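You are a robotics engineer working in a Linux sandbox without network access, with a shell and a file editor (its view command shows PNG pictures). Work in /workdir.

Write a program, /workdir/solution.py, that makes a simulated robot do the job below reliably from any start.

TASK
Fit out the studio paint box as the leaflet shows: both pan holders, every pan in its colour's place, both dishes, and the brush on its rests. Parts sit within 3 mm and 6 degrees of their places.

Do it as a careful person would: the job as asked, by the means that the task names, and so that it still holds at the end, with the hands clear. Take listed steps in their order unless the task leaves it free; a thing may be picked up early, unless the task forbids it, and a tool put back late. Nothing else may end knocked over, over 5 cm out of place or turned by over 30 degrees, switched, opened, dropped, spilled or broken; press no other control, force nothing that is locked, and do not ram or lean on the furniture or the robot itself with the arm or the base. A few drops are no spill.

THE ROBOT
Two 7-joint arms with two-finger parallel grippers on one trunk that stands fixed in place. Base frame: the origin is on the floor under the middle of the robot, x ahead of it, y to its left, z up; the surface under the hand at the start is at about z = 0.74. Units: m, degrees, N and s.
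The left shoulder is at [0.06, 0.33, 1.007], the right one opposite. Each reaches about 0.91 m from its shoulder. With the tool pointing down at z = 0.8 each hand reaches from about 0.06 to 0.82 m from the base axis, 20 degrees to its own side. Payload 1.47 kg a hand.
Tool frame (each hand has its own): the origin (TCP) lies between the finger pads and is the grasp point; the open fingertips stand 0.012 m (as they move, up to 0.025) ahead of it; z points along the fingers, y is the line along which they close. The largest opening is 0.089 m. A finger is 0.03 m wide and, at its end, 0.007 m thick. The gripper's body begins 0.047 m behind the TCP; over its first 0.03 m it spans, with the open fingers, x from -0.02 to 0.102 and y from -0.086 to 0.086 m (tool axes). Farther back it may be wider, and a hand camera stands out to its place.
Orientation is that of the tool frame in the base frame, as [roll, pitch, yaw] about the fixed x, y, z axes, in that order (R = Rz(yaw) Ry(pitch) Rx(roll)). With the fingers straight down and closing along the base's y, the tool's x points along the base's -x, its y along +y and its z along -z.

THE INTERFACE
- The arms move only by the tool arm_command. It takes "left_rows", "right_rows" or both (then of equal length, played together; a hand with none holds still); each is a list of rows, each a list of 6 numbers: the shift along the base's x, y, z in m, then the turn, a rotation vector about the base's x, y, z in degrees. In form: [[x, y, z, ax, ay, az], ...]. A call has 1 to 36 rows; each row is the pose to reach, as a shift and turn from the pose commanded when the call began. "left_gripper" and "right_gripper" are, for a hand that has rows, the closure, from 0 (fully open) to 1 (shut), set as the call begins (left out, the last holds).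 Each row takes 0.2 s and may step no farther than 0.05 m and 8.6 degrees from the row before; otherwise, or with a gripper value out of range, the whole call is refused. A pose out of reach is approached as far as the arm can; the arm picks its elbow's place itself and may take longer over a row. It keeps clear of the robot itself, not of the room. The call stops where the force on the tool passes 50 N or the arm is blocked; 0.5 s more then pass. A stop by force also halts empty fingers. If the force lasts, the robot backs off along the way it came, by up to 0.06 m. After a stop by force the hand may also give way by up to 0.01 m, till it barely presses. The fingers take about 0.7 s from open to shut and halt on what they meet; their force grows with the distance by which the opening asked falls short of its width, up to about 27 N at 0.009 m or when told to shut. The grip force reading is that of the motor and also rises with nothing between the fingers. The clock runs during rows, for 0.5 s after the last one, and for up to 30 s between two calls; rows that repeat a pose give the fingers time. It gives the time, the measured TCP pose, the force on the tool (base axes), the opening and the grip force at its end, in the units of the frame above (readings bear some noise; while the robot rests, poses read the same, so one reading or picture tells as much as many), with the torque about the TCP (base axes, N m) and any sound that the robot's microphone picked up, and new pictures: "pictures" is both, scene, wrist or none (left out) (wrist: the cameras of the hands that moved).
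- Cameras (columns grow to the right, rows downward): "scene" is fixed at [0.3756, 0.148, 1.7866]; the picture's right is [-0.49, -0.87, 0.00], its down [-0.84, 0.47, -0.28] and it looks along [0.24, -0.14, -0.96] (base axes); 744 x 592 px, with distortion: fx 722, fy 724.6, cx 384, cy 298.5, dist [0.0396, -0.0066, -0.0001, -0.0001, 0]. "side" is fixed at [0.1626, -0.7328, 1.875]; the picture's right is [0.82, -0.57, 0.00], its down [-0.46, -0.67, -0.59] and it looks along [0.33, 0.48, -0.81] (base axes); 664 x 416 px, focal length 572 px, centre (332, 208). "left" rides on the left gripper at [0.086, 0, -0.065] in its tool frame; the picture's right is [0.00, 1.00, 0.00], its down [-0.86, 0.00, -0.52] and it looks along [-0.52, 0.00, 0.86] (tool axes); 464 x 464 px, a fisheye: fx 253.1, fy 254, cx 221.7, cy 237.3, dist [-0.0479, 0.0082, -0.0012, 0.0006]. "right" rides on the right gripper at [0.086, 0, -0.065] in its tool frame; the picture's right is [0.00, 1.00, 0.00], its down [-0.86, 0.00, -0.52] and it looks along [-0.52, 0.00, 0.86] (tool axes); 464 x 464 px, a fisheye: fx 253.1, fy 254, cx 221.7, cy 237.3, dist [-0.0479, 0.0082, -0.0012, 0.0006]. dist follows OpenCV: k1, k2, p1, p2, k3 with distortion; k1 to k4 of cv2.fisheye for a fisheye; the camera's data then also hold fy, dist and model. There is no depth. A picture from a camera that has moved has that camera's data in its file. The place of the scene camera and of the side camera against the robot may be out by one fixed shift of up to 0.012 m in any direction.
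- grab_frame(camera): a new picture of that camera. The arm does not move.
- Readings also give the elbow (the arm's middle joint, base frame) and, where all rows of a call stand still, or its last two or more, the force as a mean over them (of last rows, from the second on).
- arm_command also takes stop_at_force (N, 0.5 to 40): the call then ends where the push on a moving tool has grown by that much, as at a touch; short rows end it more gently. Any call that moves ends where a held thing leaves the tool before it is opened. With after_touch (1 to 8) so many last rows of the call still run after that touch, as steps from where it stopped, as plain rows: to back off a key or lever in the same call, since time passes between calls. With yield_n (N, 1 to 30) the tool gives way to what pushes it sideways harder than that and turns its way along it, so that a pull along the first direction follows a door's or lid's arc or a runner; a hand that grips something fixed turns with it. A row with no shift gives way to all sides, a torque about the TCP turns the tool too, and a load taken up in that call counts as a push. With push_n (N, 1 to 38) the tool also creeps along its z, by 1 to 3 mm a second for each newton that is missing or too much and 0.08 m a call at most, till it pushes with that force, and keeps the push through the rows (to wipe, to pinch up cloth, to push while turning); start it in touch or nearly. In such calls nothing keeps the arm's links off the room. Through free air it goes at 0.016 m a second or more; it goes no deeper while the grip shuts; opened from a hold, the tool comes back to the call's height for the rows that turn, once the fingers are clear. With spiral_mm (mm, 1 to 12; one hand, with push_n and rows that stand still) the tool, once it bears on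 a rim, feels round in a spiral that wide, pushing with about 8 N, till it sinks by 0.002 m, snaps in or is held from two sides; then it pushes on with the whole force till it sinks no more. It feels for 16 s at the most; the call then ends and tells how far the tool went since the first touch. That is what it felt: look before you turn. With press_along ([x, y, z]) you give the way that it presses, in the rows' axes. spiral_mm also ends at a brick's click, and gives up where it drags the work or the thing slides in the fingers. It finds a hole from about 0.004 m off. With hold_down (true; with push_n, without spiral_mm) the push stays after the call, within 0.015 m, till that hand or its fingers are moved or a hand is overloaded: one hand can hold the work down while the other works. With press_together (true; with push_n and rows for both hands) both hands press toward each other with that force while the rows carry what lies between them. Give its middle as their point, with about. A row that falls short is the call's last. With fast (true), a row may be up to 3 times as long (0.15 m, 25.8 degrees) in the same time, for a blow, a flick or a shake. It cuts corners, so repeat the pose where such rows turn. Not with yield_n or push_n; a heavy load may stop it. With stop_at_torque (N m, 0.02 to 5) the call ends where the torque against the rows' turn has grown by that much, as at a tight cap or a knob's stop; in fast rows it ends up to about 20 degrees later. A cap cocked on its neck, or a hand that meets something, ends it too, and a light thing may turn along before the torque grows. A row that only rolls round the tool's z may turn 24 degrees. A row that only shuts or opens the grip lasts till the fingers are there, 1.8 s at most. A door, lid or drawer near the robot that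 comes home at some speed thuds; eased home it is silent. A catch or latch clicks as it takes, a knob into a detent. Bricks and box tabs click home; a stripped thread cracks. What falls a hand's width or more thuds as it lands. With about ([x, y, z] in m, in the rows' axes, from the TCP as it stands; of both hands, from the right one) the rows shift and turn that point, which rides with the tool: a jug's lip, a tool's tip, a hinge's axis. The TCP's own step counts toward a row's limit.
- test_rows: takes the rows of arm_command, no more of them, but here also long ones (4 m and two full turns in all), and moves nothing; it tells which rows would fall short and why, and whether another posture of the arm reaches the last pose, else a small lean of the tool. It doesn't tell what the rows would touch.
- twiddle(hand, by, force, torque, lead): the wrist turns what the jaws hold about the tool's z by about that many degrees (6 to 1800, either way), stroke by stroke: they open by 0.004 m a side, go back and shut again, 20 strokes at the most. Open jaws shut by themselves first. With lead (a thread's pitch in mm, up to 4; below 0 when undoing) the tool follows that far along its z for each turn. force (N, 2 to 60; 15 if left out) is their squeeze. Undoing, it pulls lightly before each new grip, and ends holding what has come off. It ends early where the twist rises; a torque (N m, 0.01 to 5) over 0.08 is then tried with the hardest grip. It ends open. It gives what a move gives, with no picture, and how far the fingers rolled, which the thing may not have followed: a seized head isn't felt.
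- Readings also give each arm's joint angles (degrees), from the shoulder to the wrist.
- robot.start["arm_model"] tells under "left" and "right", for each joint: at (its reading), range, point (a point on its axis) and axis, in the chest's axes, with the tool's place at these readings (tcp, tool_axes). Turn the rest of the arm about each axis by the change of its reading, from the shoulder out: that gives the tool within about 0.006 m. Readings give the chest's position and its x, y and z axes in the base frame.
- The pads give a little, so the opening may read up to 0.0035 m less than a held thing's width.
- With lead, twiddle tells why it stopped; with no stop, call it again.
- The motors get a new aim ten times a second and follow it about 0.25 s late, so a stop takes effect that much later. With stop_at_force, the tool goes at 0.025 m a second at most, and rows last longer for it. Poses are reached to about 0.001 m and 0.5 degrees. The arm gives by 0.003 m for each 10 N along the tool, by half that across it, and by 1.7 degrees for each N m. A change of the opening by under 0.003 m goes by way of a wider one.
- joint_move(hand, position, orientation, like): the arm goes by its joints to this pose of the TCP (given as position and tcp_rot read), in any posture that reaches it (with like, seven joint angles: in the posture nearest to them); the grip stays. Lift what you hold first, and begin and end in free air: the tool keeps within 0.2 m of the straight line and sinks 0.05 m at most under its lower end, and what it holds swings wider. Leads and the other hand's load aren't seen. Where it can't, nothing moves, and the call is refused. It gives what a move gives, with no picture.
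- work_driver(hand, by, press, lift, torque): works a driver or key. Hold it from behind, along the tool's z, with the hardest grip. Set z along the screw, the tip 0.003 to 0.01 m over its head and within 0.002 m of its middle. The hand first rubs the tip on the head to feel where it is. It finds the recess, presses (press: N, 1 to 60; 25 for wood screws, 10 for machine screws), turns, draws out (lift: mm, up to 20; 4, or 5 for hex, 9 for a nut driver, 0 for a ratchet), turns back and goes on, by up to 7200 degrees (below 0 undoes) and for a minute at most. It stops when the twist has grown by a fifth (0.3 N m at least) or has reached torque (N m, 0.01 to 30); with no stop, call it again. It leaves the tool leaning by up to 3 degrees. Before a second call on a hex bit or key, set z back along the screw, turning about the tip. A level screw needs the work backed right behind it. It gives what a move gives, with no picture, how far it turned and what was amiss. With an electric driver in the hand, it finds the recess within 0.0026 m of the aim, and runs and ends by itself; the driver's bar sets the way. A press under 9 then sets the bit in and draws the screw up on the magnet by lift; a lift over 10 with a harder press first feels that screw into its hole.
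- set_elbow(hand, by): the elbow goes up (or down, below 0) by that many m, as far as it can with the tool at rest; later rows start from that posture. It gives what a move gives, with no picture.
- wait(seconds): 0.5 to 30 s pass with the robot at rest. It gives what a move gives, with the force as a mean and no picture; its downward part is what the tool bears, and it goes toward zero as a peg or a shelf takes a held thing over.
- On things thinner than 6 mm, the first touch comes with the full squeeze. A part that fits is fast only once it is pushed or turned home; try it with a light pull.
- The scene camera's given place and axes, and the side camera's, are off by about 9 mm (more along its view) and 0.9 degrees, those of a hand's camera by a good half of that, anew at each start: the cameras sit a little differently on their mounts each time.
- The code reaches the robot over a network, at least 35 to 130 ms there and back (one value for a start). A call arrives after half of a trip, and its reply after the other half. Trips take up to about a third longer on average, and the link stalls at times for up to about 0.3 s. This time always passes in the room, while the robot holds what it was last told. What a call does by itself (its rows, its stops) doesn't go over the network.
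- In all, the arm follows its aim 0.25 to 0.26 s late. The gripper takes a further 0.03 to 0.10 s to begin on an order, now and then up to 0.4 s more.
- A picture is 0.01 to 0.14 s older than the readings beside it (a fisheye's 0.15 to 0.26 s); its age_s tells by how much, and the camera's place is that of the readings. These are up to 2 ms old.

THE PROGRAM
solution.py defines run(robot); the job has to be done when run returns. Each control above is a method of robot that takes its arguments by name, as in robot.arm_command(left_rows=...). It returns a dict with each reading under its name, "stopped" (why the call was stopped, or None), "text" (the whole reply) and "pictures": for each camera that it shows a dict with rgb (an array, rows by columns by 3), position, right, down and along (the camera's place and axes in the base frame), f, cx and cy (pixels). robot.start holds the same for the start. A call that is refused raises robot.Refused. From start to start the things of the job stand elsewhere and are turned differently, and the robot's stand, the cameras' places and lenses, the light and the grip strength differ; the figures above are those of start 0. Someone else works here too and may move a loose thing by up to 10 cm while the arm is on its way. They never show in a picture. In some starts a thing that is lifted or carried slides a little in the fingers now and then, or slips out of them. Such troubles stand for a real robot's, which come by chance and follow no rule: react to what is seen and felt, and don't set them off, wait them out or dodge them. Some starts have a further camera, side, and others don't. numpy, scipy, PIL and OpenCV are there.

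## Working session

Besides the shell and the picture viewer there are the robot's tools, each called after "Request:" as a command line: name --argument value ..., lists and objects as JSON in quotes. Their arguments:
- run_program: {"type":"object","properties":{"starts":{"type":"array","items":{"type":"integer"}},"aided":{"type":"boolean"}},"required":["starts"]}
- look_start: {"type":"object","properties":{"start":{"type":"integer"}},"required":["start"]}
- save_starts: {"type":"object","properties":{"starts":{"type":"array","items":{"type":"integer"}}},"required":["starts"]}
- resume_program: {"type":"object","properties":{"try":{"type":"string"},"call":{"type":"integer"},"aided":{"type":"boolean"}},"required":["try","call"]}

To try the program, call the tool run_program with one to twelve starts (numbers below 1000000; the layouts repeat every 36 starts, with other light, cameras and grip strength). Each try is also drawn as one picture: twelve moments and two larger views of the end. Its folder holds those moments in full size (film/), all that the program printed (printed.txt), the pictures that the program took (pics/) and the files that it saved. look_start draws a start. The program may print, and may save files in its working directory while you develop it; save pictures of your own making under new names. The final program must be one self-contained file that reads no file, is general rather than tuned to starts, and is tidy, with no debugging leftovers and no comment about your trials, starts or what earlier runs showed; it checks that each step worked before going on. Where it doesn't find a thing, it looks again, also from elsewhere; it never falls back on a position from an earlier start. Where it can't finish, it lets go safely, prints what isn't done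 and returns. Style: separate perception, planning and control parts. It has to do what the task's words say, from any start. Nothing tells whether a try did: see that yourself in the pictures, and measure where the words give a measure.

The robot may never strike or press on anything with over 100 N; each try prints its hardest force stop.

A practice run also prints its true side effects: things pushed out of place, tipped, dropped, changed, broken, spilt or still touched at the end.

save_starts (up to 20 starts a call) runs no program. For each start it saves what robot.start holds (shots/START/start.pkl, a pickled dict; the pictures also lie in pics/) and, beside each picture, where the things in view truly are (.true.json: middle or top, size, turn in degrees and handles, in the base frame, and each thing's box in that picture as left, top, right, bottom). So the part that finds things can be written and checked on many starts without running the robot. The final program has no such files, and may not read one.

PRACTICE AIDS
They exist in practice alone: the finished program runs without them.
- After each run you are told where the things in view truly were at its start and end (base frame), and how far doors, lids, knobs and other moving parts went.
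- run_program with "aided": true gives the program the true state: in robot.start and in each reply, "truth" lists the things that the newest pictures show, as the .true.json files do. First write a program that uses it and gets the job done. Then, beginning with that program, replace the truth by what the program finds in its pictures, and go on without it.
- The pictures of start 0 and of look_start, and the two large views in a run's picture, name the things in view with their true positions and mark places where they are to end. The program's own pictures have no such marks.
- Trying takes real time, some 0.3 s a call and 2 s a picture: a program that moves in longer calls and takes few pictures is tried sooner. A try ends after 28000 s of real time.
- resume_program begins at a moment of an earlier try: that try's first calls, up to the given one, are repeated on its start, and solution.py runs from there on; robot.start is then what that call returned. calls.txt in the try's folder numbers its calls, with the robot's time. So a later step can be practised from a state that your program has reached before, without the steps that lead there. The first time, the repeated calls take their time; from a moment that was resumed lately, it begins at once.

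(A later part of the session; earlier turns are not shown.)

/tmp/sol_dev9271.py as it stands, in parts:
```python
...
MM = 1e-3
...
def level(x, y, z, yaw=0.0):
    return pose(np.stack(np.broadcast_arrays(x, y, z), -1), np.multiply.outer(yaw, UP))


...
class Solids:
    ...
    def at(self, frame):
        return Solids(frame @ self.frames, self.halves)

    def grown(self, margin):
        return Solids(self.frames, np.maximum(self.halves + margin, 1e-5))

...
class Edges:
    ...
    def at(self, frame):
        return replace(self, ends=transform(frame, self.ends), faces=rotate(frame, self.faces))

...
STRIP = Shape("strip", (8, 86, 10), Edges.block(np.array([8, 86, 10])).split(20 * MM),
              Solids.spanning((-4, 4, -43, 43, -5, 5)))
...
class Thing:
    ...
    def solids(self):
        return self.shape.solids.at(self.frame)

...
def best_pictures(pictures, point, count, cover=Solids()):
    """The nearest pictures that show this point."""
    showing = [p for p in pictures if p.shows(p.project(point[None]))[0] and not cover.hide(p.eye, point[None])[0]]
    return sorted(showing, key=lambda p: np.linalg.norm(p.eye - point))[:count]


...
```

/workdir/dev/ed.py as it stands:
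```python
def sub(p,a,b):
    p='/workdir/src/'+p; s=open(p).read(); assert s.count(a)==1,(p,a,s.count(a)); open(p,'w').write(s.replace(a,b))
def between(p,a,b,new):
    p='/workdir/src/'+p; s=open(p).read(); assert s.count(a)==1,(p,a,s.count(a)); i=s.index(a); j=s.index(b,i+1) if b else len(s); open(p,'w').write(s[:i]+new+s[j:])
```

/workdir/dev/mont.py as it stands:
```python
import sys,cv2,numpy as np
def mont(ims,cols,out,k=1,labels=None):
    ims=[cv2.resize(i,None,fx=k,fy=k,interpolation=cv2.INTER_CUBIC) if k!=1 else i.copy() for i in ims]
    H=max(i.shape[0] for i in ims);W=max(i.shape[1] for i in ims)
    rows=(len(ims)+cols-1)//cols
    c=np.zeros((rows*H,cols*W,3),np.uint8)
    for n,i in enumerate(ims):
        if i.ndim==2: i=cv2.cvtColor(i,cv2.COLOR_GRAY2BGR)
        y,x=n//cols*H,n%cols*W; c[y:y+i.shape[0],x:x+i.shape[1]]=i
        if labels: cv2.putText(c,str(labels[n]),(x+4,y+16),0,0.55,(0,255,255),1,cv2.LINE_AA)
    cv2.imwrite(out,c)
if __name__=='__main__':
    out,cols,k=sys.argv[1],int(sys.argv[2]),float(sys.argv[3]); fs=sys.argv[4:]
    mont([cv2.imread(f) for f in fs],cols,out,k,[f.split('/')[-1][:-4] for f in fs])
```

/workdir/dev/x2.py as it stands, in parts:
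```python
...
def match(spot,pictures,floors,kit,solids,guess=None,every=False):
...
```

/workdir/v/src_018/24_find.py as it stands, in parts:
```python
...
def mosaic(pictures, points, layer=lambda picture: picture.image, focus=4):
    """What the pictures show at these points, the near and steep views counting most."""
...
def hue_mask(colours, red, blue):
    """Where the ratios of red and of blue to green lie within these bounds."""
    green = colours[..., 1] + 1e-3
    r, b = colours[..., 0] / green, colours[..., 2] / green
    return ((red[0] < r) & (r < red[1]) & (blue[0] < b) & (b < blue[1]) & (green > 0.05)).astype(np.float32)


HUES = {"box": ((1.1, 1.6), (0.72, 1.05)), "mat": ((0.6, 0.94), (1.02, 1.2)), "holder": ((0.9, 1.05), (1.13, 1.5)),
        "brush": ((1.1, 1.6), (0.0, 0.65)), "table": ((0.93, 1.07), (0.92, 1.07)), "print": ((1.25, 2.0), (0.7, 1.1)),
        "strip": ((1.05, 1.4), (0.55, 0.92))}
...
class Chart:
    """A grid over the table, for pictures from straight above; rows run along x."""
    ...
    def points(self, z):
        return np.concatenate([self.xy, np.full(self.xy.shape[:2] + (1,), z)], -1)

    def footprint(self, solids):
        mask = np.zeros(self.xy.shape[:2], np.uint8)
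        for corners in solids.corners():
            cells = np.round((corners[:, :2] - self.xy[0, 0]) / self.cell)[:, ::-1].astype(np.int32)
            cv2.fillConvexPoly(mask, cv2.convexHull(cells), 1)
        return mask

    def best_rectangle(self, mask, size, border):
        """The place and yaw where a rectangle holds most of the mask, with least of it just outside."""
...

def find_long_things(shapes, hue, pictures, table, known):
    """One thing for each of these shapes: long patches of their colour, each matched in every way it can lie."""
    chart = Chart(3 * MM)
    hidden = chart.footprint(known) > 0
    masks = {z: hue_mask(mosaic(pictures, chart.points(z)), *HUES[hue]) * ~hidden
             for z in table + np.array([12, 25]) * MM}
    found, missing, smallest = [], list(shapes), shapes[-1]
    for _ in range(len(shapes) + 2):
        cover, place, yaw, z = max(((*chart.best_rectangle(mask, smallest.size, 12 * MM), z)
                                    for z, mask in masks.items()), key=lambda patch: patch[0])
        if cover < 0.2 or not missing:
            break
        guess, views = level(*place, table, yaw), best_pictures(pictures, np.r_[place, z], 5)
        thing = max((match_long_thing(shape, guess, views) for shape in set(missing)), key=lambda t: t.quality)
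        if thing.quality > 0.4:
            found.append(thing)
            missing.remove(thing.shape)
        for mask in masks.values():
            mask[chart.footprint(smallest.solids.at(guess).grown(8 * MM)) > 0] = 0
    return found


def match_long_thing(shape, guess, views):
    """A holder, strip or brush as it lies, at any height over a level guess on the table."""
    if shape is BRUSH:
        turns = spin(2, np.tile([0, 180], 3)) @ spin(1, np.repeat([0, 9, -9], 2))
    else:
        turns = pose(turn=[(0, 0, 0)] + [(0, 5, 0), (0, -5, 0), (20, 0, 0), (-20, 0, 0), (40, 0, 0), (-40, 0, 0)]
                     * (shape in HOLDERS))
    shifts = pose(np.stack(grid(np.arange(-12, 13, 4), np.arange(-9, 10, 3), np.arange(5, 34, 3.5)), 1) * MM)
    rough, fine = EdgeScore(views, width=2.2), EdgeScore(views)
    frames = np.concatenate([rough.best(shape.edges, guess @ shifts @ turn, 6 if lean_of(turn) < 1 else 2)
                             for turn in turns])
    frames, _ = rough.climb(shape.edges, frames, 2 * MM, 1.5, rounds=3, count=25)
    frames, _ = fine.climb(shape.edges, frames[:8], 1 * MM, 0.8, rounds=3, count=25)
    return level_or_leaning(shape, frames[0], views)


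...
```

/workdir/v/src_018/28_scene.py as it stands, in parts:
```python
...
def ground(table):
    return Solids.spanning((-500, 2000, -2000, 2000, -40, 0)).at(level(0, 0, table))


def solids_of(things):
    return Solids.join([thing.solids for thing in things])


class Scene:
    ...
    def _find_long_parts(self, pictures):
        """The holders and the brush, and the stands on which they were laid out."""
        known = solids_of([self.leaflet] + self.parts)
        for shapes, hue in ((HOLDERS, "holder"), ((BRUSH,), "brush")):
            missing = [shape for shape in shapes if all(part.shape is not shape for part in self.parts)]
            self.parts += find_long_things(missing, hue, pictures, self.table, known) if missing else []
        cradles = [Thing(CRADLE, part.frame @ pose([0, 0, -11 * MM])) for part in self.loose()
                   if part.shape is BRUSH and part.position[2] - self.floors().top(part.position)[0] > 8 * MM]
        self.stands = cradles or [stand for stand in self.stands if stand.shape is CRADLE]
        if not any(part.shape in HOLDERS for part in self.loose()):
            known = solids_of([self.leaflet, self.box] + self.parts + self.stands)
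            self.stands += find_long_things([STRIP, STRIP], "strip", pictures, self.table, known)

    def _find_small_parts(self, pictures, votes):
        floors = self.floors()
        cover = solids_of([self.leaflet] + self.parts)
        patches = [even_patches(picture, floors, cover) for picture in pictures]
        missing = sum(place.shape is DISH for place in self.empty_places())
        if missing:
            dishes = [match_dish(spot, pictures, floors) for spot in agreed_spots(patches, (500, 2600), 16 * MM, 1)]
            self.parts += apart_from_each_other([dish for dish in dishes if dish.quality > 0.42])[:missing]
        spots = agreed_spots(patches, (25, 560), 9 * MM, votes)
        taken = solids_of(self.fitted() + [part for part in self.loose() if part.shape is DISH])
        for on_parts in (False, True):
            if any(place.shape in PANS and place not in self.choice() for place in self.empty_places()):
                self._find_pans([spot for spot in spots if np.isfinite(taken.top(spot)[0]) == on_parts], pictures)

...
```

```bash
cd /workdir && cat src/40_control.py src/50_job.py
```

```text
# ----------------------------------------------------------------------------------------------
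# Control
# ----------------------------------------------------------------------------------------------

class Trouble(Exception):
    """A step did not go as planned."""


class Arm:
    """Turns paths into calls for one arm, and keeps its newest readings.

    Rows count from the commanded pose, `aim`, round which the readings scatter by a mm or so;
    so it is carried from call to call and only drawn toward them.
    """

    ROW_SHIFT = 45 * MM
    ROW_TURN = 7.7
    MOST_ROWS = 30
    TOUCH = 3.0
    PUSH = 2.0

    def __init__(self, robot, side):
        self.robot, self.side = robot, side
        self._read(robot.start)
        self.aim = self.tool
        self.reach = Reach(robot.start["arm_model"][side], np.array(robot.start["chest position"]))
        self.camera = Camera(robot.start["pictures"][side], self.tool)

    def _read(self, reply):
        self.tool = pose(reply[self.side + "_position"])
        self.tool[:3, :3] = Rotation.from_euler("xyz", reply[self.side + "_tcp_rot"], degrees=True).as_matrix()
        self.opening = reply[self.side + "_gripper_width"]
        self.swivel = abs(reply[self.side + "_joint angles"][2])

    def _call(self, control, **arguments):
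        try:
            reply = getattr(self.robot, control)(**arguments)
        except self.robot.Refused as refusal:
            raise Trouble(f"the {self.side} arm refused a move: {refusal}") from None
        self._read(reply)
        return reply

    def _command(self, tools, opening=None, **options):
        options[self.side + "_rows"] = np.hstack(step_between(self.aim, np.asarray(tools))).tolist()
        if opening is not None:
            options[self.side + "_gripper"] = closure_for(opening)
        return self._call("arm_command", **options)

    def _settle(self, aim, share):
        """Take this as the commanded pose, drawn toward the reading by a share of their difference."""
        shift, turn = step_between(aim, self.tool)
        share = share if np.linalg.norm(shift) < 10 * MM else 1.0
        self.aim = nudge(aim, share * shift, share * turn)

    def height_over(self, tool):
        return self.tool[2, 3] - tool[2, 3]

    def _spaced(self, path, step):
        """Poses along a path, one a row, slowing down toward its end."""
        path = np.concatenate([[self.aim], path])
        shifts, turns = step_between(path[:-1], path[1:])
        rows = np.maximum(np.linalg.norm(shifts, axis=1) / step, np.linalg.norm(turns, axis=1) / self.ROW_TURN)
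        along = np.r_[0, np.cumsum(rows + 1e-9)]
        ease = min(0.4, along[-1] / 3)
        marks = np.r_[np.linspace(0, along[-1] - ease, int(along[-1] - ease) + 2)[1:], along[-1]]
        leg = np.clip(np.searchsorted(along, marks) - 1, 0, len(rows) - 1)
        share = ((marks - along[leg]) / np.diff(along)[leg])[:, None]
        return nudge(path[leg], shifts[leg] * share, turns[leg] * share)

    def follow(self, path, opening=None, look=False, step=ROW_SHIFT):
        """Go along closely spaced poses to the last one; with `look`, rest there and take a picture."""
        tools = self._spaced(path, step)
        tools = np.concatenate([tools] + [tools[-1:]] * 2 * look)
        parts = np.array_split(tools, (len(tools) - 1) // self.MOST_ROWS + 1)
        for part in parts:
            reply = self._command(part, opening, pictures="wrist" if look and part is parts[-1] else "none")
            self._settle(part[-1], 1.0 if reply["stopped"] else 0.2 * (part is parts[-1]))
            if reply["stopped"] or np.linalg.norm(origin(part[-1]) - origin(self.tool)) > 10 * MM:
                raise Trouble(f"the {self.side} hand stopped short ({reply['stopped'] or 'out of reach'})")
        return Picture(self.camera, reply["pictures"][self.side]["rgb"], self.tool, self.opening) if look else None

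    def swing(self, tool):
        """Go by the joints to the elbow-up posture at this pose."""
        angles = Rotation.from_matrix(tool[:3, :3]).as_euler("xyz", degrees=True)
        self._call("joint_move", hand=self.side, position=origin(tool).tolist(), orientation=angles.tolist(),
                   like=self.reach.joints_like(tool))
        self._settle(tool, 0.5)

    def lower(self, tool, step=8 * MM):
        """Go down to a pose on a straight line, unless something is touched first; true if it was."""
        tools = self._spaced([tool], step)
        touched = bool(self._command(tools, stop_at_force=self.TOUCH)["stopped"])
        if touched:
            tool = min(tools, key=lambda row: abs(self.height_over(row)))
            tool = above(tool, self.height_over(tool))
        self._settle(tool, 0.35)
        return touched

    def feel_down(self, tool, clear, past):
        """Go down until something is touched, gently from `clear` above a pose to `past` below it."""
        if not self.lower(above(tool, clear)):
            self.lower(above(tool, -past), step=2 * MM)

    def scrub(self, tool, width):
        """Bear down lightly and feel round a pose in a figure of eight, so that a held part finds its hollow."""
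        phase = np.arange(1, 17)[:, None] / 16 * 2 * np.pi
        shifts = width * (np.sin(2 * phase) * [1, 0, 0] + np.sin(phase) * [0, 1, 0])
        tools = nudge(above(tool, self.aim[2, 3] - tool[2, 3]), shifts, 0.35 * np.sin(3 * phase) * UP)
        self._command(tools, push_n=self.PUSH, press_along=(-UP).tolist())
        self._settle(above(tool, self.height_over(tool)), 0.2)

    def set_opening(self, opening):
        if self._command([self.aim], opening)["stopped"]:
            self.aim = self.tool


# ----------------------------------------------------------------------------------------------
# The job: getting about, looking and handling
# ----------------------------------------------------------------------------------------------

class Worker:
    """Both arms, of which one is out at a time, and the scene as far as they have seen it."""

    ROUGH_TABLE = 0.74
    OVERVIEW = [(x, y, slant) for x, slant, ys in ((0.41, 16, (0.5, 0.3, 0.1)), (0.6, 6, (0.1, 0.3, 0.5)),
                                                   (0.79, -6, (0.5, 0.3, 0.1))) for y in ys]
    WIDER_VIEW = [(x, y, slant) for x, slant, ys in ((0.33, 16, (0.6, 0.2, 0)), (0.51, 11, (0, 0.2, 0.4, 0.6)),
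                                                     (0.7, 0, (0.6, 0.4, 0.2, 0)), (0.86, -10, (0.2, 0.4))) for y in ys]
    ALL_ROUND = ((0, 31), (70, 11), (105, -4), (0, -9), (-70, 11), (-105, -4))
    SCRUBS = np.array([1.0, 1.6, 2.3]) * MM
    MOST_SWIVEL = 65.0

    def __init__(self, robot):
        self.arms = {side: Arm(robot, side) for side in SIDES}
        self.scene, self.busy, self.load = None, None, None

    def planner(self, without=None):
        reaches = {side: arm.reach for side, arm in self.arms.items()}
        if not self.scene:
            return Planner(reaches, ground(self.ROUGH_TABLE))
        return Planner(reaches, self.scene.floors(), self.scene.obstacles(without))

    # Getting about

    def _rest(self, arm):
        return tool_pose([0.33, 0.48 * arm.reach.outward, self.ROUGH_TABLE + 0.24], 180 + 20 * arm.reach.outward)

    def _travel(self, arm, goal, opening=None, look=False, lift=0.0):
        """Take a hand to a pose by a free route, first straight up by `lift`."""
        load = padded_hand(min(arm.opening, opening or 1), max(arm.opening, opening or 0))
        if self.load:
            load = Solids.join([load, self.load.solids])
        path = self.planner().route(arm.side, above(arm.tool, lift), goal, load)
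        if path is None:
            raise Trouble(f"the {arm.side} arm has no free route")
        return arm.follow(path, opening, look)

    def _reach_out(self, arm, goal, opening):
        """Take an empty hand to a pose and give its picture from there; the other arm makes way."""
        if self.busy is not arm or arm.swivel > self.MOST_SWIVEL:
            self.park()
        self.busy = arm
        return self._travel(arm, goal, opening, look=True)

    def park(self):
        """Bring the arm that is out to its rest, in its usual posture."""
        arm, self.busy = self.busy, None
        if arm:
            try:
                self._travel(arm, self._rest(arm))
            except Trouble:
                arm.follow([above(arm.tool, 2 * HOVER)])
                arm.swing(self._rest(arm))
            if arm.swivel > self.MOST_SWIVEL / 2:
                with suppress(Trouble):
                    arm.swing(self._rest(arm))

    def withdraw(self):
        """Set down whatever is between the fingers, and take the hand away."""
        arm, load, self.load = self.busy, self.load, None
        if load and arm.opening > 5 * MM:
            arm.lower(above(arm.tool, -0.15))
        if load:
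            arm.set_opening(min(arm.opening + 8 * MM, OPENINGS[-1]))
        if arm and arm.tool[2, 3] < self.ROUGH_TABLE + 0.1:
            arm.follow([above(arm.tool)], step=15 * MM)
        self.park()

    # Looking

    def _in_turn(self):
        return sorted(self.arms.values(), key=lambda arm: arm is not self.busy)

    def _views(self, arm, wishes):
        """Pictures from the viewpoints nearest to these (target, azimuth, slant, distance)."""
        planner = self.planner()
        views = [planner.viewpoint(arm.side, arm.camera.mount, *wish) for wish in wishes]
        return [self._reach_out(arm, tool, OPENINGS[-2]) for tool, cost in views if np.isfinite(cost)]

    def _overview(self, spots, turn=0):
        pictures = []
        for arm in self._in_turn():
            sign = arm.reach.outward
            targets = [(np.array([x, y * sign, self.ROUGH_TABLE]), slant) for x, y, slant in spots]
            pictures += self._views(arm, [(target, arm.reach.bearing(target) + turn * sign, slant, 0.24)
                                          for target, slant in targets])
        return pictures

    def _round_the_box(self, box):
        pictures = []
        for arm in self._in_turn():
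            bearing = arm.reach.bearing(box.position)
            pictures += self._views(arm, [(box.position, bearing + turn, tilt, 0.19) for turn, tilt in self.ALL_ROUND])
        return pictures

    def _close_ups(self, part):
        """Pictures of a part from three sides, by the better arm for it; a pan on edge is seen front and back."""
        planner, point = self.planner(), part.position

        def wishes(arm):
            bearing, slant, turns = arm.reach.bearing(point), 26, np.array([-110, 0, 110])
            if part.shape in PANS and abs(lean_of(part.frame) - 90) < 35:
                front = wrap(np.degrees(np.arctan2(part.frame[1, 2], part.frame[0, 2])) - bearing, 180)
                slant, turns = 40, front - np.copysign([0, 90, 180], front)
            return [(point, bearing + turn, slant, 0.16) for turn in turns]

        def effort(arm):
            costs = [min(planner.viewpoint(arm.side, arm.camera.mount, *wish)[1], 10) for wish in wishes(arm)]
            return sum(costs) + 1.5 * (arm is not self.busy) + max(-point[1] * arm.reach.outward, 0) / 0.1

        arm = min(self.arms.values(), key=effort)
        return self._views(arm, wishes(arm))

    def get_to_know(self):
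        """Find the box, fit the cameras' mounts on it, read the leaflet and find all the rest."""
        for arm in self.arms.values():
            arm.swing(self._rest(arm))
        cameras, pictures = [arm.camera for arm in self.arms.values()], []
        for spots in (self.OVERVIEW, self.WIDER_VIEW):
            pictures += self._overview(spots)
            for camera in cameras:
                balance_colours(camera, pictures)
            if box := find_box(pictures, self.ROUGH_TABLE):
                pictures += self._round_the_box(box)
                calibrate(cameras, pictures, box)
                leaflet = find_leaflet(pictures, box.position[2] - BOX.size[2])
                if leaflet and box.quality > 0.5:
                    self.scene = Scene(box, leaflet, read_leaflet(pictures, leaflet))
                    self.scene.update(pictures)
                    note("scene", self.scene)
                    return
        raise Trouble("the box or the leaflet is nowhere to be seen")

    def survey(self, thorough=False):
        pictures = self._overview(self.OVERVIEW) + (self._overview(self.WIDER_VIEW, 60) if thorough else [])
        self.scene.update(pictures, thorough)
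        note("scene", self.scene)

    def look_over(self):
        """Check from all sides that every part in the box sits as it should."""
        self.scene.check_kit(self._round_the_box(self.scene.box), closely=True)

    def inspect(self, part, place=None):
        """Look at a part closely: does it sit in its place, or else how does it lie?"""
        pictures = self._close_ups(part)
        if not (place and self.scene.lies_at(part, place) and self.scene.confirm(part, place, pictures, closely=True)):
            self.scene.match_again(part, pictures)

    # Handling

    def _pick(self, arm, move):
        part, hover = move.part, above(move.part.frame @ move.pick)
        picture = self._reach_out(arm, hover, move.grips.opening)
        if arm.swivel > self.MOST_SWIVEL:
            picture = self._reach_out(arm, hover, move.grips.opening)
        if not self.scene.sight(part, picture):
            raise Trouble(f"the {part.shape.name} is not where it was seen")
        tool = part.frame @ move.pick
        if arm.lower(tool) and arm.height_over(tool) > 1.5 * MM:
            raise Trouble(f"the hand met something on its way down to the {part.shape.name}")
        arm.set_opening(0.0)
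        self.scene.parts.remove(part)
        self.load = Thing(part.shape, squared(inverse(arm.tool) @ part.frame, move.hold))
        note("held", self.load.frame @ move.hold, arm.opening / MM)
        self._check_hold(arm, move)

    def _check_hold(self, arm, move):
        if not move.holds(arm.opening):
            raise Trouble(f"the fingers do not hold the {move.part.shape.name} as they should")

    def _holding_at(self, frame):
        """The tool pose that has the held part at this pose."""
        return frame @ inverse(self.load.frame)

    def _insert(self, arm, move):
        """Bring the held part into its place, feeling for the hollow if it lands on the rim; true once it is home."""
        place, scene = move.place, self.scene
        picture = self._travel(arm, above(self._holding_at(scene.target(place) @ move.goal)), look=True,
                               lift=HOVER)
        self._check_hold(arm, move)
        if not scene.track(scene.base_of(place), picture, self.load.solids.at(arm.tool)):
            raise Trouble("the box is not where it was seen")
        home = self._holding_at(scene.target(place) @ move.goal)
        arm.feel_down(home, 9 * MM, 2 * MM)
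        heights = [arm.height_over(home)]
        note("insert", inverse(home) @ arm.tool)
        for width in self.SCRUBS:
            if 1.9 * MM < heights[-1] < 12 * MM and not has_sunk_home(place.shape, heights):
                arm.scrub(home, width)
                heights.append(arm.height_over(home))
                note("scrub", inverse(home) @ arm.tool)
        return has_sunk_home(place.shape, heights)

    def _set_down(self, arm, frame):
        tool = self._holding_at(frame)
        self._travel(arm, above(tool), lift=HOVER)
        arm.feel_down(tool, 5 * MM, 7 * MM)

    def _let_go(self, arm, move):
        """Open the fingers and draw the hand straight up; gives a picture from there."""
        move.part.frame, move.part.inspected = arm.tool @ self.load.frame, False
        arm.set_opening(move.grips.release)
        self.load = None
        self.scene.parts.append(move.part)
        return arm.follow([above(arm.tool)], look=True, step=15 * MM)

    def carry(self, move):
        """Make a transfer and check its outcome; a part that will not go home is set down on the table."""
        arm, part, place = self.arms[move.side], move.part, move.place
        note("carry", move)
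        self._pick(arm, move)
        source = arm.tool @ self.load.frame
        try:
            home = bool(place) and (self._insert(arm, move) or self._insert(arm, move))
        except Trouble:
            if move.holds(arm.opening):
                self._set_down(arm, source)
                self._let_go(arm, move)
            raise
        if not home:
            spot = self.planner().resting_spot(move, yaw_of(self.scene.box.frame)) if place else move.goal
            self._set_down(arm, source if spot is None else spot)
        picture = self._let_go(arm, move)
        if home and part.shape not in HOLDERS:
            self.scene.track(self.scene.base_of(place), picture)
            if self.scene.confirm(part, place, [picture]):
                return
        self.inspect(part, place)


def has_sunk_home(shape, heights):
    """Judge by the hand's heights over home, at the first touch and after each scrub.

    A small part that has slid in the fingers stands higher, but still drops into its hollow or stays there.
    """
    if heights[-1] <= 1.9 * MM:
        return True
    return shape not in HOLDERS and len(heights) > 1 and (heights[-1] < 2.9 * MM or heights[0] - heights[-1] > 3 * MM)


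# ----------------------------------------------------------------------------------------------
# The job: deciding what to do next
# ----------------------------------------------------------------------------------------------

class Stuck(Trouble):
    """With what is known of the scene, no move leads on."""


class Job:
    """Works through the leaflet's steps; after any setback the whole table is surveyed anew."""

    MOST_SETBACKS = 16
    MOST_TRIES = 10
    MOST_CHECKS = 3

    def __init__(self, robot):
        self.worker = Worker(robot)
        self.tries, self.checks = Counter(), 0
        self.uncovered = self.unchecked = False

    @property
    def scene(self):
        return self.worker.scene

    def _survey(self, thorough=False):
        self.worker.survey(thorough)
        self.uncovered = False

    def _carry(self, move):
        self.unchecked = True
        self.uncovered |= move.part.shape in HOLDERS
        self.worker.carry(move)

    def _plan(self, part, place):
        """The next move for a part: into its place, or first onto the open table if that is much safer."""
        planner, target = self.worker.planner(part), self.scene.target(place)
        direct = planner.to_place(part, place, target)
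        if direct and (direct.cost < 1.2 or self.tries[place] >= 2):
            return direct
        detour = planner.aside(part, yaw_of(target))
        return direct if direct and (not detour or direct.cost < detour.cost + 1.0) else detour

    def _clear_away(self, parts):
        """Inspect or move one of these parts; false if none can be moved."""
        for part in parts:
            if self.scene.doubtful(part):
                self.worker.inspect(part)
                return True
            if move := self.worker.planner(part).aside(part, yaw_of(self.scene.box.frame)):
                self._carry(move)
                return True
        return False

    def _advance(self, places):
        """Make one look or move toward filling these places."""
        scene, chosen = self.scene, self.scene.choice()
        wanted = [(place, chosen[place]) for place in places if place in chosen]
        for place, part in wanted:
            if scene.doubtful(part) or scene.lies_at(part, place) and not part.inspected:
                return self.worker.inspect(part, place)
            blockers = scene.blockers(place, part)
            move = not blockers and self._plan(part, place)
            self.tries[place] += bool(blockers or move)
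            if move:
                return self._carry(move)
            if self._clear_away(blockers):
                return None
        for part in scene.loose():
            if part not in chosen.values() and not part.inspected and len(wanted) < len(places):
                return self.worker.inspect(part)
        for place, part in wanted:
            self.tries[place] += 1
            if self._clear_away(scene.neighbours(part)):
                return None
        self.tries.update(dict.fromkeys(places, 3))
        raise Stuck("no way was found to fill " + names_of(places))

    def _next_places(self):
        """The empty places of the earliest step, without those that were given up."""
        places = [place for place in self.scene.empty_places() if self.tries[place] < self.MOST_TRIES
                  and (not place.within or self.scene.seated(place.within))]
        return [place for place in places if place.step == places[0].step]

    def _fill(self):
        """Fill the places, with a survey once the holders hide nothing any more and a check at the end."""
        while (places := self._next_places()) or self.unchecked and self.checks < self.MOST_CHECKS:
            if not places:
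                self.worker.look_over()
                self.checks, self.unchecked = self.checks + 1, False
            elif self.uncovered and places[0].shape not in HOLDERS:
                self._survey()
            else:
                self._advance(places)

    def work(self):
        setback = None
        for _ in range(self.MOST_SETBACKS):
            try:
                self.worker.withdraw()
                if self.scene:
                    self._survey(thorough=isinstance(setback, Stuck))
                else:
                    self.worker.get_to_know()
                self._fill()
                break
            except Trouble as trouble:
                print(f"Setback: {trouble}.")
                setback = trouble
        with suppress(Trouble):
            self.worker.withdraw()
        return self.scene.empty_places() if self.scene else PLACES


def names_of(places):
    return ", ".join(place.name for place in places)


def run(robot):
    empty = Job(robot).work()
    print(f"Not done: {names_of(empty)}." if empty else "The paint box is fitted out.")
```

```bash
cd /workdir && cat dev/hook.py dev/bench.py dev/snap.py dev/t46.py dev/t42.py dev/lg.sh dev/sb.sh dev/ed.py dev/build.sh; sed -n 1,200p dev/rp.py
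```

```text
# ---- dev hook (not part of the final program) ----
import pickle as _pickle, time as _time, traceback as _tb, os as _os

_LOG = []
_REC = None
_MOST_CALLS = 620


def _fmt(v):
    if isinstance(v, Thing):
        p = v.position / MM
        return "<%s %.1f,%.1f,%.1f y%.0f l%.0f q%.2f%s>" % (v.shape.name, *p, yaw_of(v.frame), lean_of(v.frame), v.quality, " S" if v.seat else "")
    if isinstance(v, Transfer):
        t = v.part.frame @ v.pick
        return "%s %s -> %s w%.0f/%.0f lean%.0f cost%.2f tip%s" % (v.side, _fmt(v.part), v.place.name if v.place else "aside" + _fmt(v.goal), v.grips.width / MM, v.grips.opening / MM, 180 - lean_of(t), v.cost, np.round(origin(inverse(v.hold)) / MM - [0, 0, tip_reach(v.grips.width) / MM], 1))
    if isinstance(v, Scene):
        ch = {id(p): k.name for k, p in v.choice().items()}
        return "\n   ".join([""] + ["%s %s" % (ch.get(id(p), "-"), _fmt(p)) for p in v.loose() + v.stands + v.mats + [v.box, v.leaflet]] + ["missing " + str([p.name for p in v.empty_places() if p.name not in ch.values()]) + " clutter %d" % len(v.clutter)])
    if isinstance(v, np.ndarray) and v.shape == (4, 4):
        return "[%.1f %.1f %.1f|%.1f %.1f %.1f]" % (*(origin(v) / MM), *turn_of(v))
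    if isinstance(v, (float, np.floating)):
        return "%.2f" % v
    return str(v)


def note(*a):
    if a[0] in ("track", "box"):
        d = nudge(pose(), origin(a[2]) - a[1].position, turn_of(a[2] @ inverse(a[1].frame)))
        a = (a[0], a[1].shape.name, d, a[3])
    line = "%d %s" % (len(_REC.log) - 1 if _REC else 0, " ".join(_fmt(v) for v in a))
    _LOG.append(line)
    if _REC and _REC.live:
        with open("log.txt", "a") as f:
            f.write(line + "\n")


_print = print


def print(*a):
    note("PRINT", *a)
    if not _REC or len([l for l in _LOG if "PRINT" in l]) < 7 or not str(a[0]).startswith("Setback"):
        _print(*[str(v)[:300] for v in a])


class _Recorder:
    def __init__(self, robot, live=True):
        self._robot, self.Refused, self.start, self.log, self.live = robot, robot.Refused, robot.start, [], live
        self._add("start", {}, robot.start)

    def _add(self, name, kw, reply):
        self.log.append(name)
        if not self.live:
            return
        reply = dict(reply)
        if reply.get("pictures"):
            reply["pictures"] = {k: dict(v, rgb=cv2.imencode(".png", v["rgb"])[1]) for k, v in reply["pictures"].items()}
        with open("rec.pkl", "ab") as f:
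            _pickle.dump((name, kw, reply), f)

    def __getattr__(self, name):
        def call(**kw):
            if len(self.log) > _MOST_CALLS:
                raise RuntimeError("call budget used up")
            try:
                reply = getattr(self._robot, name)(**kw)
            except self.Refused as e:
                self._add(name, kw, {"refused": str(e)})
                raise
            self._add(name, kw, reply)
            return reply
        return call


_SIGNS = {}
_PLANS = {}


def _sabotage(robot):
    """Practice only: misplace or drop some parts on purpose, to try the recovery."""
    global _MOST_CALLS
    plan = dict(_PLANS.get(_SIGNS.get(tuple(robot.start["left_position"])), {}))
    if not plan:
        return
    _MOST_CALLS, Job.MOST_SETBACKS = 900, 14
    plain = Worker._insert

    def insert(self, arm, move):
        what = plan.pop(move.place.name, None)
        if what is None:
            return plain(self, arm, move)
        note("SABOTAGE", move.place.name, what)
        scene, place = self.scene, move.place
        hover = above(self._holding_at(scene.target(place) @ move.goal))
        if isinstance(what, float):
            path = self.planner().route(arm.side, above(arm.tool), hover, Solids.join([padded_hand(arm.opening), self.load.solids]))
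            arm.follow(path[:max(int(what * len(path)), 2)])
            arm.set_opening(min(arm.opening + 20 * MM, OPENINGS[-1]))
            arm.set_opening(0.0)
            raise Trouble("dropped on purpose")
        picture = self._travel(arm, hover, look=True, lift=HOVER)
        scene.track(scene.base_of(place), picture, self.load.solids.at(arm.tool))
        arm.feel_down(self._holding_at(scene.target(place) @ pose(np.array(what + (0,)) * MM) @ move.goal), 9 * MM, 2 * MM)
        return True
    Worker._insert = insert


_plain_run = run


def run(robot):
    global _REC
    cv2.setNumThreads(1)
    Job.MOST_SETBACKS = 8
    _REC = _Recorder(robot)
    _sabotage(robot)
    t0, c0 = _time.time(), _time.process_time()
    try:
        _plain_run(_REC)
    except Exception:
        _print(_tb.format_exc()[-900:])
        note(_tb.format_exc())
    _print("calls %d real %.0fs cpu %.0fs" % (len(_REC.log), _time.time() - t0, _time.process_time() - c0))
"""Recorded perception steps (snap.pkl) as live objects of the current source."""
from rp import *
cv2.setNumThreads(1)
SH={s.name:s for s in (S.FULL_PAN,S.HALF_PAN,S.FULL_HOLDER,S.HALF_HOLDER,S.DISH,S.BRUSH,S.BOX,S.LEAFLET,S.MAT,S.STRIP,S.CRADLE)}
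PL={p.name:p for p in S.PLACES}
def thing(t): return S.Thing(SH[t[0]],t[1].copy(),t[2],t[3],PL.get(t[4]),t[5])
def scene(st):
    s=S.Scene(thing(st['box']),thing(st['leaflet']),{SH[k]:v for k,v in st['paints'].items()}); s.table=st['table']
    s.mats,s.stands,s.parts=([thing(t) for t in st[k]] for k in ('mats','stands','parts')); s.clutter=S.Solids(*st['clutter']); return s
class Run:
    def __init__(s,name):
        s.name=name; s.start=int(name.split('start')[1]); d=pickle.load(open(f'/workdir/runs/{name}/snap.pkl','rb')); s.steps=d['steps']
        s.cams,P,s.log=load(f'/workdir/runs/{name}'); s.log=[(a,b,{k:v for k,v in c.items() if k!='pictures'}) for a,b,c in s.log]; s.C={p.call:p for p in P}
        for k,(m,b) in d['cams'].items(): s.cams[k].mount,s.cams[k].balance=m,b
    def live(s,step):
        sc=scene(step['before']); out=[]
        for a in step['args']:
            out.append({'box':lambda:sc.box,'part':lambda:sc.parts[a[1]],'place':lambda:PL[a[1]],'picture':lambda:s.C[a[1]],'solids':lambda:S.Solids(a[1],a[2]),'pictures':lambda:[s.C[c] for c in a[1]],'value':lambda:a[1]}[a[0]]())
        return sc,out
def runs(*pats):
    for pat in pats or ['0*']:
        for d in sorted(glob.glob(f'/workdir/runs/{pat}/snap.pkl')): yield Run(d.split('/')[-2])
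def pan_edges(shape):
    l,w=shape.size[:2]/S.MM
    return S.Edges.join(shape.edges,S.Edges.outline(S.rectangle(l-2.6,w-2.6),5,sign=-1))
def gap(shape,a,b):
    """largest corner distance (mm) between two poses of a block"""
    A,B=(S.transform(f,S.CORNERS*shape.size/2) for f in (a,b))
    return np.linalg.norm(A[:,None]-B,axis=2).min(1).max()/S.MM
"""Replay a recorded run with the source that made it; save the scene before each perception step."""
import sys,pickle,glob,importlib.util,os,numpy as np,cv2
run,srcdir=sys.argv[1],sys.argv[2]
src=''.join(open(f).read() for f in sorted(glob.glob(srcdir+'/*.py'))+['/workdir/dev/hook.py']+glob.glob(srcdir+'/99_plans.txt'))
path='/tmp/snap%d.py'%os.getpid(); open(path,'w').write(src)
spec=importlib.util.spec_from_file_location('old',path); S=importlib.util.module_from_spec(spec); sys.modules['old']=S; spec.loader.exec_module(S)
cv2.setNumThreads(1)
f=open(f'/workdir/runs/{run}/rec.pkl','rb'); log=[]
while True:
    try: log.append(pickle.load(f))
    except EOFError: break
def unpack(rep):
    rep=dict(rep)
    if rep.get('pictures'): rep['pictures']={k:dict(v,rgb=cv2.imdecode(v['rgb'],1)) for k,v in rep['pictures'].items()}
    return rep
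class Done(BaseException): pass
class Fake:
    class Refused(Exception): pass
    def __init__(s): s.n=0; s.start=unpack(log[0][2])
    def __getattr__(s,name):
        def call(**kw):
            s.n+=1
            if s.n>=len(log) or log[s.n][0]!=name or set(kw)!=set(log[s.n][1]): print('diverged/end at',s.n,len(log)); raise Done
            if 'refused' in log[s.n][2]: raise s.Refused(log[s.n][2]['refused'])
            return unpack(log[s.n][2])
        return call
R=Fake(); out=[]
def th(t): return (t.shape.name,t.frame.copy(),float(t.quality),t.tint,t.seat and t.seat.name,t.inspected)
def state(s): return dict(box=th(s.box),leaflet=th(s.leaflet),paints={k.name:v for k,v in s.paints.items()},table=s.table,mats=[th(t) for t in s.mats],stands=[th(t) for t in s.stands],parts=[th(t) for t in s.parts],clutter=(s.clutter.frames,s.clutter.halves))
oi=S.Picture.__init__
def init(s,*a): oi(s,*a); s.call=R.n
S.Picture.__init__=init
def conv(s,a):
    if isinstance(a,S.Thing): return ('box',) if a is s.box else ('part',s.parts.index(a))
    if isinstance(a,S.Place): return ('place',a.name)
    if isinstance(a,S.Picture): return ('picture',a.call)
    if isinstance(a,S.Solids): return ('solids',a.frames,a.halves)
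    if isinstance(a,list): return ('pictures',[p.call for p in a])
    return ('value',a)
depth=[0]
def wrapm(name):
    o=getattr(S.Scene,name)
    def m(s,*a,**k):
        rec=dict(kind=name,call=R.n,before=state(s),args=[conv(s,v) for v in a],kw=k) if not depth[0] else None
        depth[0]+=1
        try: r=o(s,*a,**k)
        finally: depth[0]-=1
        if rec: rec.update(result=r,after=state(s)); out.append(rec)
        return r
    setattr(S.Scene,name,m)
for n in ('track','confirm','match_again','update','check_kit'): wrapm(n)
S.Job.MOST_SETBACKS=8; S._sabotage(R); job=S.Job(R)
try: job.work()
except Done: pass
pickle.dump(dict(steps=out,cams={k:(a.camera.mount,a.camera.balance) for k,a in job.worker.arms.items()}),open(f'/workdir/runs/{run}/snap.pkl','wb'))
print(run,len(out),R.n,len(log))
from bench import *
def job_of(i):
    class R:
        start=pickle.load(open(f'/workdir/shots/{i}/start.pkl','rb'))
    return S.Job(R)
if __name__=='__main__':
  d=pickle.load(open('/workdir/runs/015_start0/snap.pkl','rb')); st=[s for s in d['steps'] if s['kind']=='update'][-1]
  job=job_of(0); sc=job.worker.scene=scene(st['after']); print(F(sc.box),[F(m) for m in sc.mats])
  for shape,pl in ((S.FULL_PAN,PL['full pan 3']),(S.HALF_PAN,PL['half pan 3'])):
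    for x,y,yaw in ((.36,.0,0),(.36,.05,60),(.33,.3,120),(.42,-.3,30)):
      for lie in (S.LIES[5],S.LIES[1],S.LIES[2]):
        turn=S.pose(turn=lie); part=S.Thing(shape,S.level(x,y,sc.floors().top(np.array([x,y,0]))[0]+S.depth_below(shape,turn),yaw)@turn)
        t=time.process_time(); m=job._plan(part,pl); print(F(m) if m else 'NONE '+F(part),'goal lean %.0f'%S.lean_of(m.goal) if m else '','%.1fs'%(time.process_time()-t))
# re-run recorded update / check_kit steps with the current source
from bench import *
for R in runs(*sys.argv[1:]):
    for st in R.steps:
        if st['kind'] not in os.environ.get('K','update check_kit').split(): continue
        sc,a=R.live(st); t=time.process_time(); S._LOG.clear()
        before=[p.seat.name for p in sc.fitted()]
        getattr(sc,st['kind'])(*a,**st['kw'])
        ch={id(p):k for k,p in sc.choice().items()}
        old=scene(st['after'])
        print(R.name,st['call'],st['kind'],a[1:],'%.0fs'%(time.process_time()-t),'seated',len(before),'lost',[n for n in before if not sc.seated(PL[n])],'missing',[p.name for p in sc.empty_places() if p not in ch.values()],'extra',[F(p) for p in sc.loose() if id(p) not in ch],'weak',[F(p) for p in sc.loose() if id(p) in ch and p.quality<.55],flush=True)
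        pr=[l for l in S._LOG if ' proud ' in l]
        if pr:
            v=np.array([[float(x) for x in l.split('[')[0].split()[-2:]] for l in pr]); print('    proud rise',v[:,0].round(1).tolist(),'gain',v[:,1].round(2).tolist())
#!/bin/sh
# lg.sh RUN from to : log lines between call numbers, without scenes/pecks
awk -v a=$2 -v b=$3 '/^[0-9]/ && $1>=a && $1<=b' /workdir/runs/$1/log.txt | grep -v "^[0-9]* \(${4:-insert\|paint\|tint\|scene}\)" | cut -c1-170
#!/bin/sh
# sb.sh RUN n : the n log lines before each setback (without scene dumps)
grep '^[0-9]' /workdir/runs/$1/log.txt | grep -v '^[0-9]* \(tint\|scene\|proud\|box\|confirm .* True\)' | grep -B${2:-3} PRINT | sed 's/half pan/hp/g; s/full pan/fp/g' | cut -c1-165
def sub(p,a,b):
    p='/workdir/src/'+p; s=open(p).read(); assert s.count(a)==1,(p,a,s.count(a)); open(p,'w').write(s.replace(a,b))
def between(p,a,b,new):
    p='/workdir/src/'+p; s=open(p).read(); assert s.count(a)==1,(p,a,s.count(a)); i=s.index(a); j=s.index(b,i+1) if b else len(s); open(p,'w').write(s[:i]+new+s[j:])
#!/bin/sh
cd /workdir; cat src/*.py dev/hook.py dev/plans.py > solution.py; python -c "import solution"
from data import *
import time
def replay(path,n0=30):
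    cams,P,log=load(path); first=P[:n0]
    for c in cams.values(): S.balance_colours(c,first[:18])
    box=S.find_box(first[:18],.74); S.calibrate(list(cams.values()),first,box)
    return cams,P,box,{p.call:p for p in P}
def crop(p,c,r=24,k=4,gain=150):
    u=p.project(c[None])[0]; M=np.array([[k,0,r*k-k*u[0]],[0,k,r*k-k*u[1]]],np.float32)
    return cv2.warpAffine(bgr(p.image*gain),M,(2*r*k,2*r*k),flags=cv2.INTER_CUBIC),M
def overlay(im,M,p,edges,frame,col=(0,0,255)):
    px,clear=S.draw_edges(edges,frame[None],p)
    for a,b in px[0][clear[0]]:
        cv2.line(im,tuple(np.round((M@np.r_[a,1])*16).astype(int)),tuple(np.round((M@np.r_[b,1])*16).astype(int)),col,1,cv2.LINE_AA,4)
F=S._fmt
def delta(a,b): return F(S.nudge(S.pose(),S.origin(a)-S.origin(b),S.turn_of(a@S.inverse(b))))
```

```bash
cd /workdir && cat dev/data.py; cat /tmp/s1.txt /tmp/s2.txt; grep -n "strip" runs/018_start19/log.txt | head -20; grep -n "strip" runs/018_start20/log.txt | head; ls dev
```

```text
import pickle, glob, json, sys, numpy as np, cv2, importlib.util, os
sys.path.insert(0,'/workdir/dev')
from mont import mont
PATH='/tmp/sol_dev%d.py'%os.getpid()
def module():
    src=''.join(open(f).read() for f in sorted(glob.glob('/workdir/src/*.py'))+['/workdir/dev/hook.py'])
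    open(PATH,'w').write(src)
    spec=importlib.util.spec_from_file_location('sol_dev',PATH); m=importlib.util.module_from_spec(spec); sys.modules['sol_dev']=m; spec.loader.exec_module(m); import linecache; linecache.getlines(PATH); return m
S=module()
def unpack(rep):
    rep=dict(rep)
    if rep.get('pictures'): rep['pictures']={k:dict(v,rgb=cv2.imdecode(v['rgb'],1)) for k,v in rep['pictures'].items()}
    return rep
def tool(rep,h):
    T=S.pose(rep[h+'_position']); T[:3,:3]=S.Rotation.from_euler('xyz',rep[h+'_tcp_rot'],degrees=True).as_matrix(); return T
def records(path):
    f=open(path+'/rec.pkl','rb'); out=[]
    while True:
        try: out.append(pickle.load(f))
        except (EOFError,pickle.UnpicklingError): break
    return out[0] if isinstance(out[0],list) else out
def load(path):
    log=records(path); st=unpack(log[0][2])
    cams={h:S.Camera(st['pictures'][h],tool(st,h)) for h in S.SIDES}; P=[]
    for n,(name,kw,rep) in enumerate(log[1:]):
        for h,p in (unpack(rep).get('pictures') or {}).items():
            if h in cams and h+'_position' in rep:
                P.append(S.Picture(cams[h],p['rgb'],tool(rep,h),rep[h+'_gripper_width'])); P[-1].call=n+1; P[-1].side=h
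    return cams,P,log
def surveydir(i): return sorted(glob.glob(f'/workdir/data/start{i}'))[-1]
def truth(i):
    T={}
    for f in glob.glob(f'/workdir/shots/{i}/pics/*.true.json'):
        for t in json.load(open(f))['things']: T[t['name']]=t
    return T
def bgr(a,gain=1): return np.clip(a*gain,0,255).astype(np.uint8)[:,:,::-1].copy()
154:   - <strip 777.6,688.2,749.1 y90 l32 q0.44>
155:   - <strip 694.6,687.3,750.9 y90 l32 q0.44>
257:   - <strip 776.6,685.5,752.2 y90 l34 q0.44>
258:   - <strip 682.5,692.7,743.5 y90 l32 q0.46>
330:   - <strip 779.1,689.3,747.9 y90 l33 q0.43>
331:   - <strip 680.8,690.3,747.2 y90 l33 q0.46>
396:   - <strip 777.7,687.7,749.6 y90 l33 q0.44>
397:   - <strip 681.6,688.9,748.3 y90 l32 q0.46>
465:   - <strip 777.1,687.7,749.7 y90 l32 q0.44>
466:   - <strip 681.1,689.7,747.7 y90 l33 q0.46>
543:   - <strip 792.1,692.9,744.4 y90 l30 q0.57>
544:   - <strip 696.6,693.3,743.9 y90 l30 q0.53>
611:   - <strip 782.9,692.1,744.2 y90 l36 q0.43>
612:   - <strip 681.4,690.3,746.7 y90 l33 q0.46>
681:   - <strip 778.4,691.3,744.8 y91 l32 q0.44>
682:   - <strip 702.6,693.1,743.9 y89 l30 q0.54>
171:   - <strip 609.3,692.3,743.0 y90 l30 q0.42>
172:   - <strip 705.3,691.9,744.2 y90 l35 q0.42>
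415:   - <strip 516.9,692.0,744.5 y90 l28 q0.53>
416:   - <strip 607.6,692.1,743.5 y90 l30 q0.41>
aimstat.py
bench.py
build.sh
cal5L.npy
cal6L.npy
cal6R.npy
calls.py
cl.py
collect.py
data.py
ed.py
fake.py
forces.py
hook.py
ins.py
joints.py
lg.sh
m1.py
m2.py
m3.py
m4.py
m5.py
m6.py
m7.py
m8.py
mkplans.py
mont.py
plans.py
rp.py
sb.sh
short.py
signs.txt
snap.py
stops.py
t1.py
t10.py
t11.py
t12.py
t13.py
t14.py
t15.py
t16.py
t17.py
t18.py
t19.py
t2.py
t20.py
t21.py
t22.py
t23.py
t24.py
t25.py
t26.py
t3.py
t30.py
t31.py
t32.py
t33.py
t34.py
t35.py
t36.py
t37.py
t38.py
t39.py
t4.py
t40.py
t41.py
t42.py
t43.py
t44.py
t45.py
t46.py
t47.py
t48.py
t49.py
t5.py
t50.py
t51.py
t52.py
t6.py
t7.py
t8.py
t9.py
t_reach.py
tints.py
vlib.py
x1.py
x2.py
x3.py
x4.py
xlib.py
```

```bash
cd /workdir && cat /tmp/s1.txt /tmp/s2.txt; grep -h "<full pan holder\|<half pan holder\|<brush" runs/01[578]_*/log.txt | grep -v "^[0-9]" | grep -o "<[a-z ]* .* q[0-9.]*" | awk '{n=$1; if ($3=="holder") n=$1" holder"; print n, $NF}' | sort | uniq -c | awk '{printf "%s ", $0; if (NR%6==0) print ""}' | tr -s ' '
```

```text
 1 <brush q0.70 1 <brush q0.79 2 <brush q0.80 1 <brush q0.82 2 <brush q0.83 19 <brush q0.84 
 18 <brush q0.85 62 <brush q0.86 24 <brush q0.87 9 <brush q0.88 3 <brush q0.89 1 <full holder q0.52 
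 1 <full holder q0.58 3 <full holder q0.64 4 <full holder q0.66 2 <full holder q0.67 4 <full holder q0.68 6 <full holder q0.69 
 1 <full holder q0.70 3 <full holder q0.71 6 <full holder q0.72 3 <full holder q0.73 2 <full holder q0.75 1 <half holder q0.51 
 2 <half holder q0.66 1 <half holder q0.67 1 <half holder q0.68 3 <half holder q0.69 4 <half holder q0.70 2 <half holder q0.71 
 5 <half holder q0.72 5 <half holder q0.73 6 <half holder q0.74 1 <half holder q0.75 4 <half holder q0.76 1 <half holder q0.78 
```

```bash
cd /workdir/dev && python - <<'EOF'
from ed import *
between('24_find.py','def find_long_things','def match_long_thing','''def find_long_things(shapes, hue, pictures, table, beds, known):
    """One thing for each of these shapes: long patches of their colour, each matched in every way it can lie.

    They are sought on the `beds`, but not where `known` things stand.
    """
    chart = Chart(3 * MM)
    free = chart.footprint(beds) > chart.footprint(known)
    masks = {z: hue_mask(mosaic(pictures, chart.points(z)), *HUES[hue]) * free for z in table + np.array([12, 25]) * MM}
    matches, smallest = [], shapes[-1]
    for _ in range(len(shapes) + 3):
        missing = Counter(shapes) - Counter(thing.shape for thing in matches if thing.quality > 0.6)
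        cover, place, yaw, z = max(((*chart.best_rectangle(mask, smallest.size, 12 * MM), z)
                                    for z, mask in masks.items()), key=lambda patch: patch[0])
        if cover < 0.2 or not missing:
            break
        guess, views = level(*place, table, yaw), best_pictures(pictures, np.r_[place, z], 5)
        matches.append(max((match_long_thing(shape, guess, views) for shape in missing), key=lambda t: t.quality))
        for mask in masks.values():
            mask[chart.footprint(smallest.solids.at(guess).grown(8 * MM)) > 0] = 0
    matches = sorted((thing for thing in matches if thing.quality > 0.4), key=lambda thing: -thing.quality)
    return [thing for shape, count in Counter(shapes).items()
            for thing in [match for match in matches if match.shape is shape][:count]]


''')
sub('28_scene.py','''            self.parts += find_long_things(missing, hue, pictures, self.table, known) if missing else []
''','''            if missing:
                self.parts += find_long_things(missing, hue, pictures, self.table, ground(self.table), known)
''')
sub('28_scene.py','''            self.stands += find_long_things([STRIP, STRIP], "strip", pictures, self.table, known)
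''','''            beds = solids_of(self.mats).grown(30 * MM)
            self.stands += find_long_things([STRIP, STRIP], "strip", pictures, self.table, beds, known)
''')
EOF
cat /tmp/s1.txt /tmp/s2.txt
```

```text
Setback: the hand met something on its way down to the full pan.
Setback: the hand met something on its way down to the full pan.
Setback: the hand met something on its way down to the full pan.
Setback: the hand met something on its way down to the full pan.
Setback: the hand met something on its way down to the full pan.
Setback: the hand met something on its way down to the full pan.
Setback: the hand met something on its way down to the full pan.
Setback: the hand met something on its way down to the full pan.
018_start19 39 293 294
```

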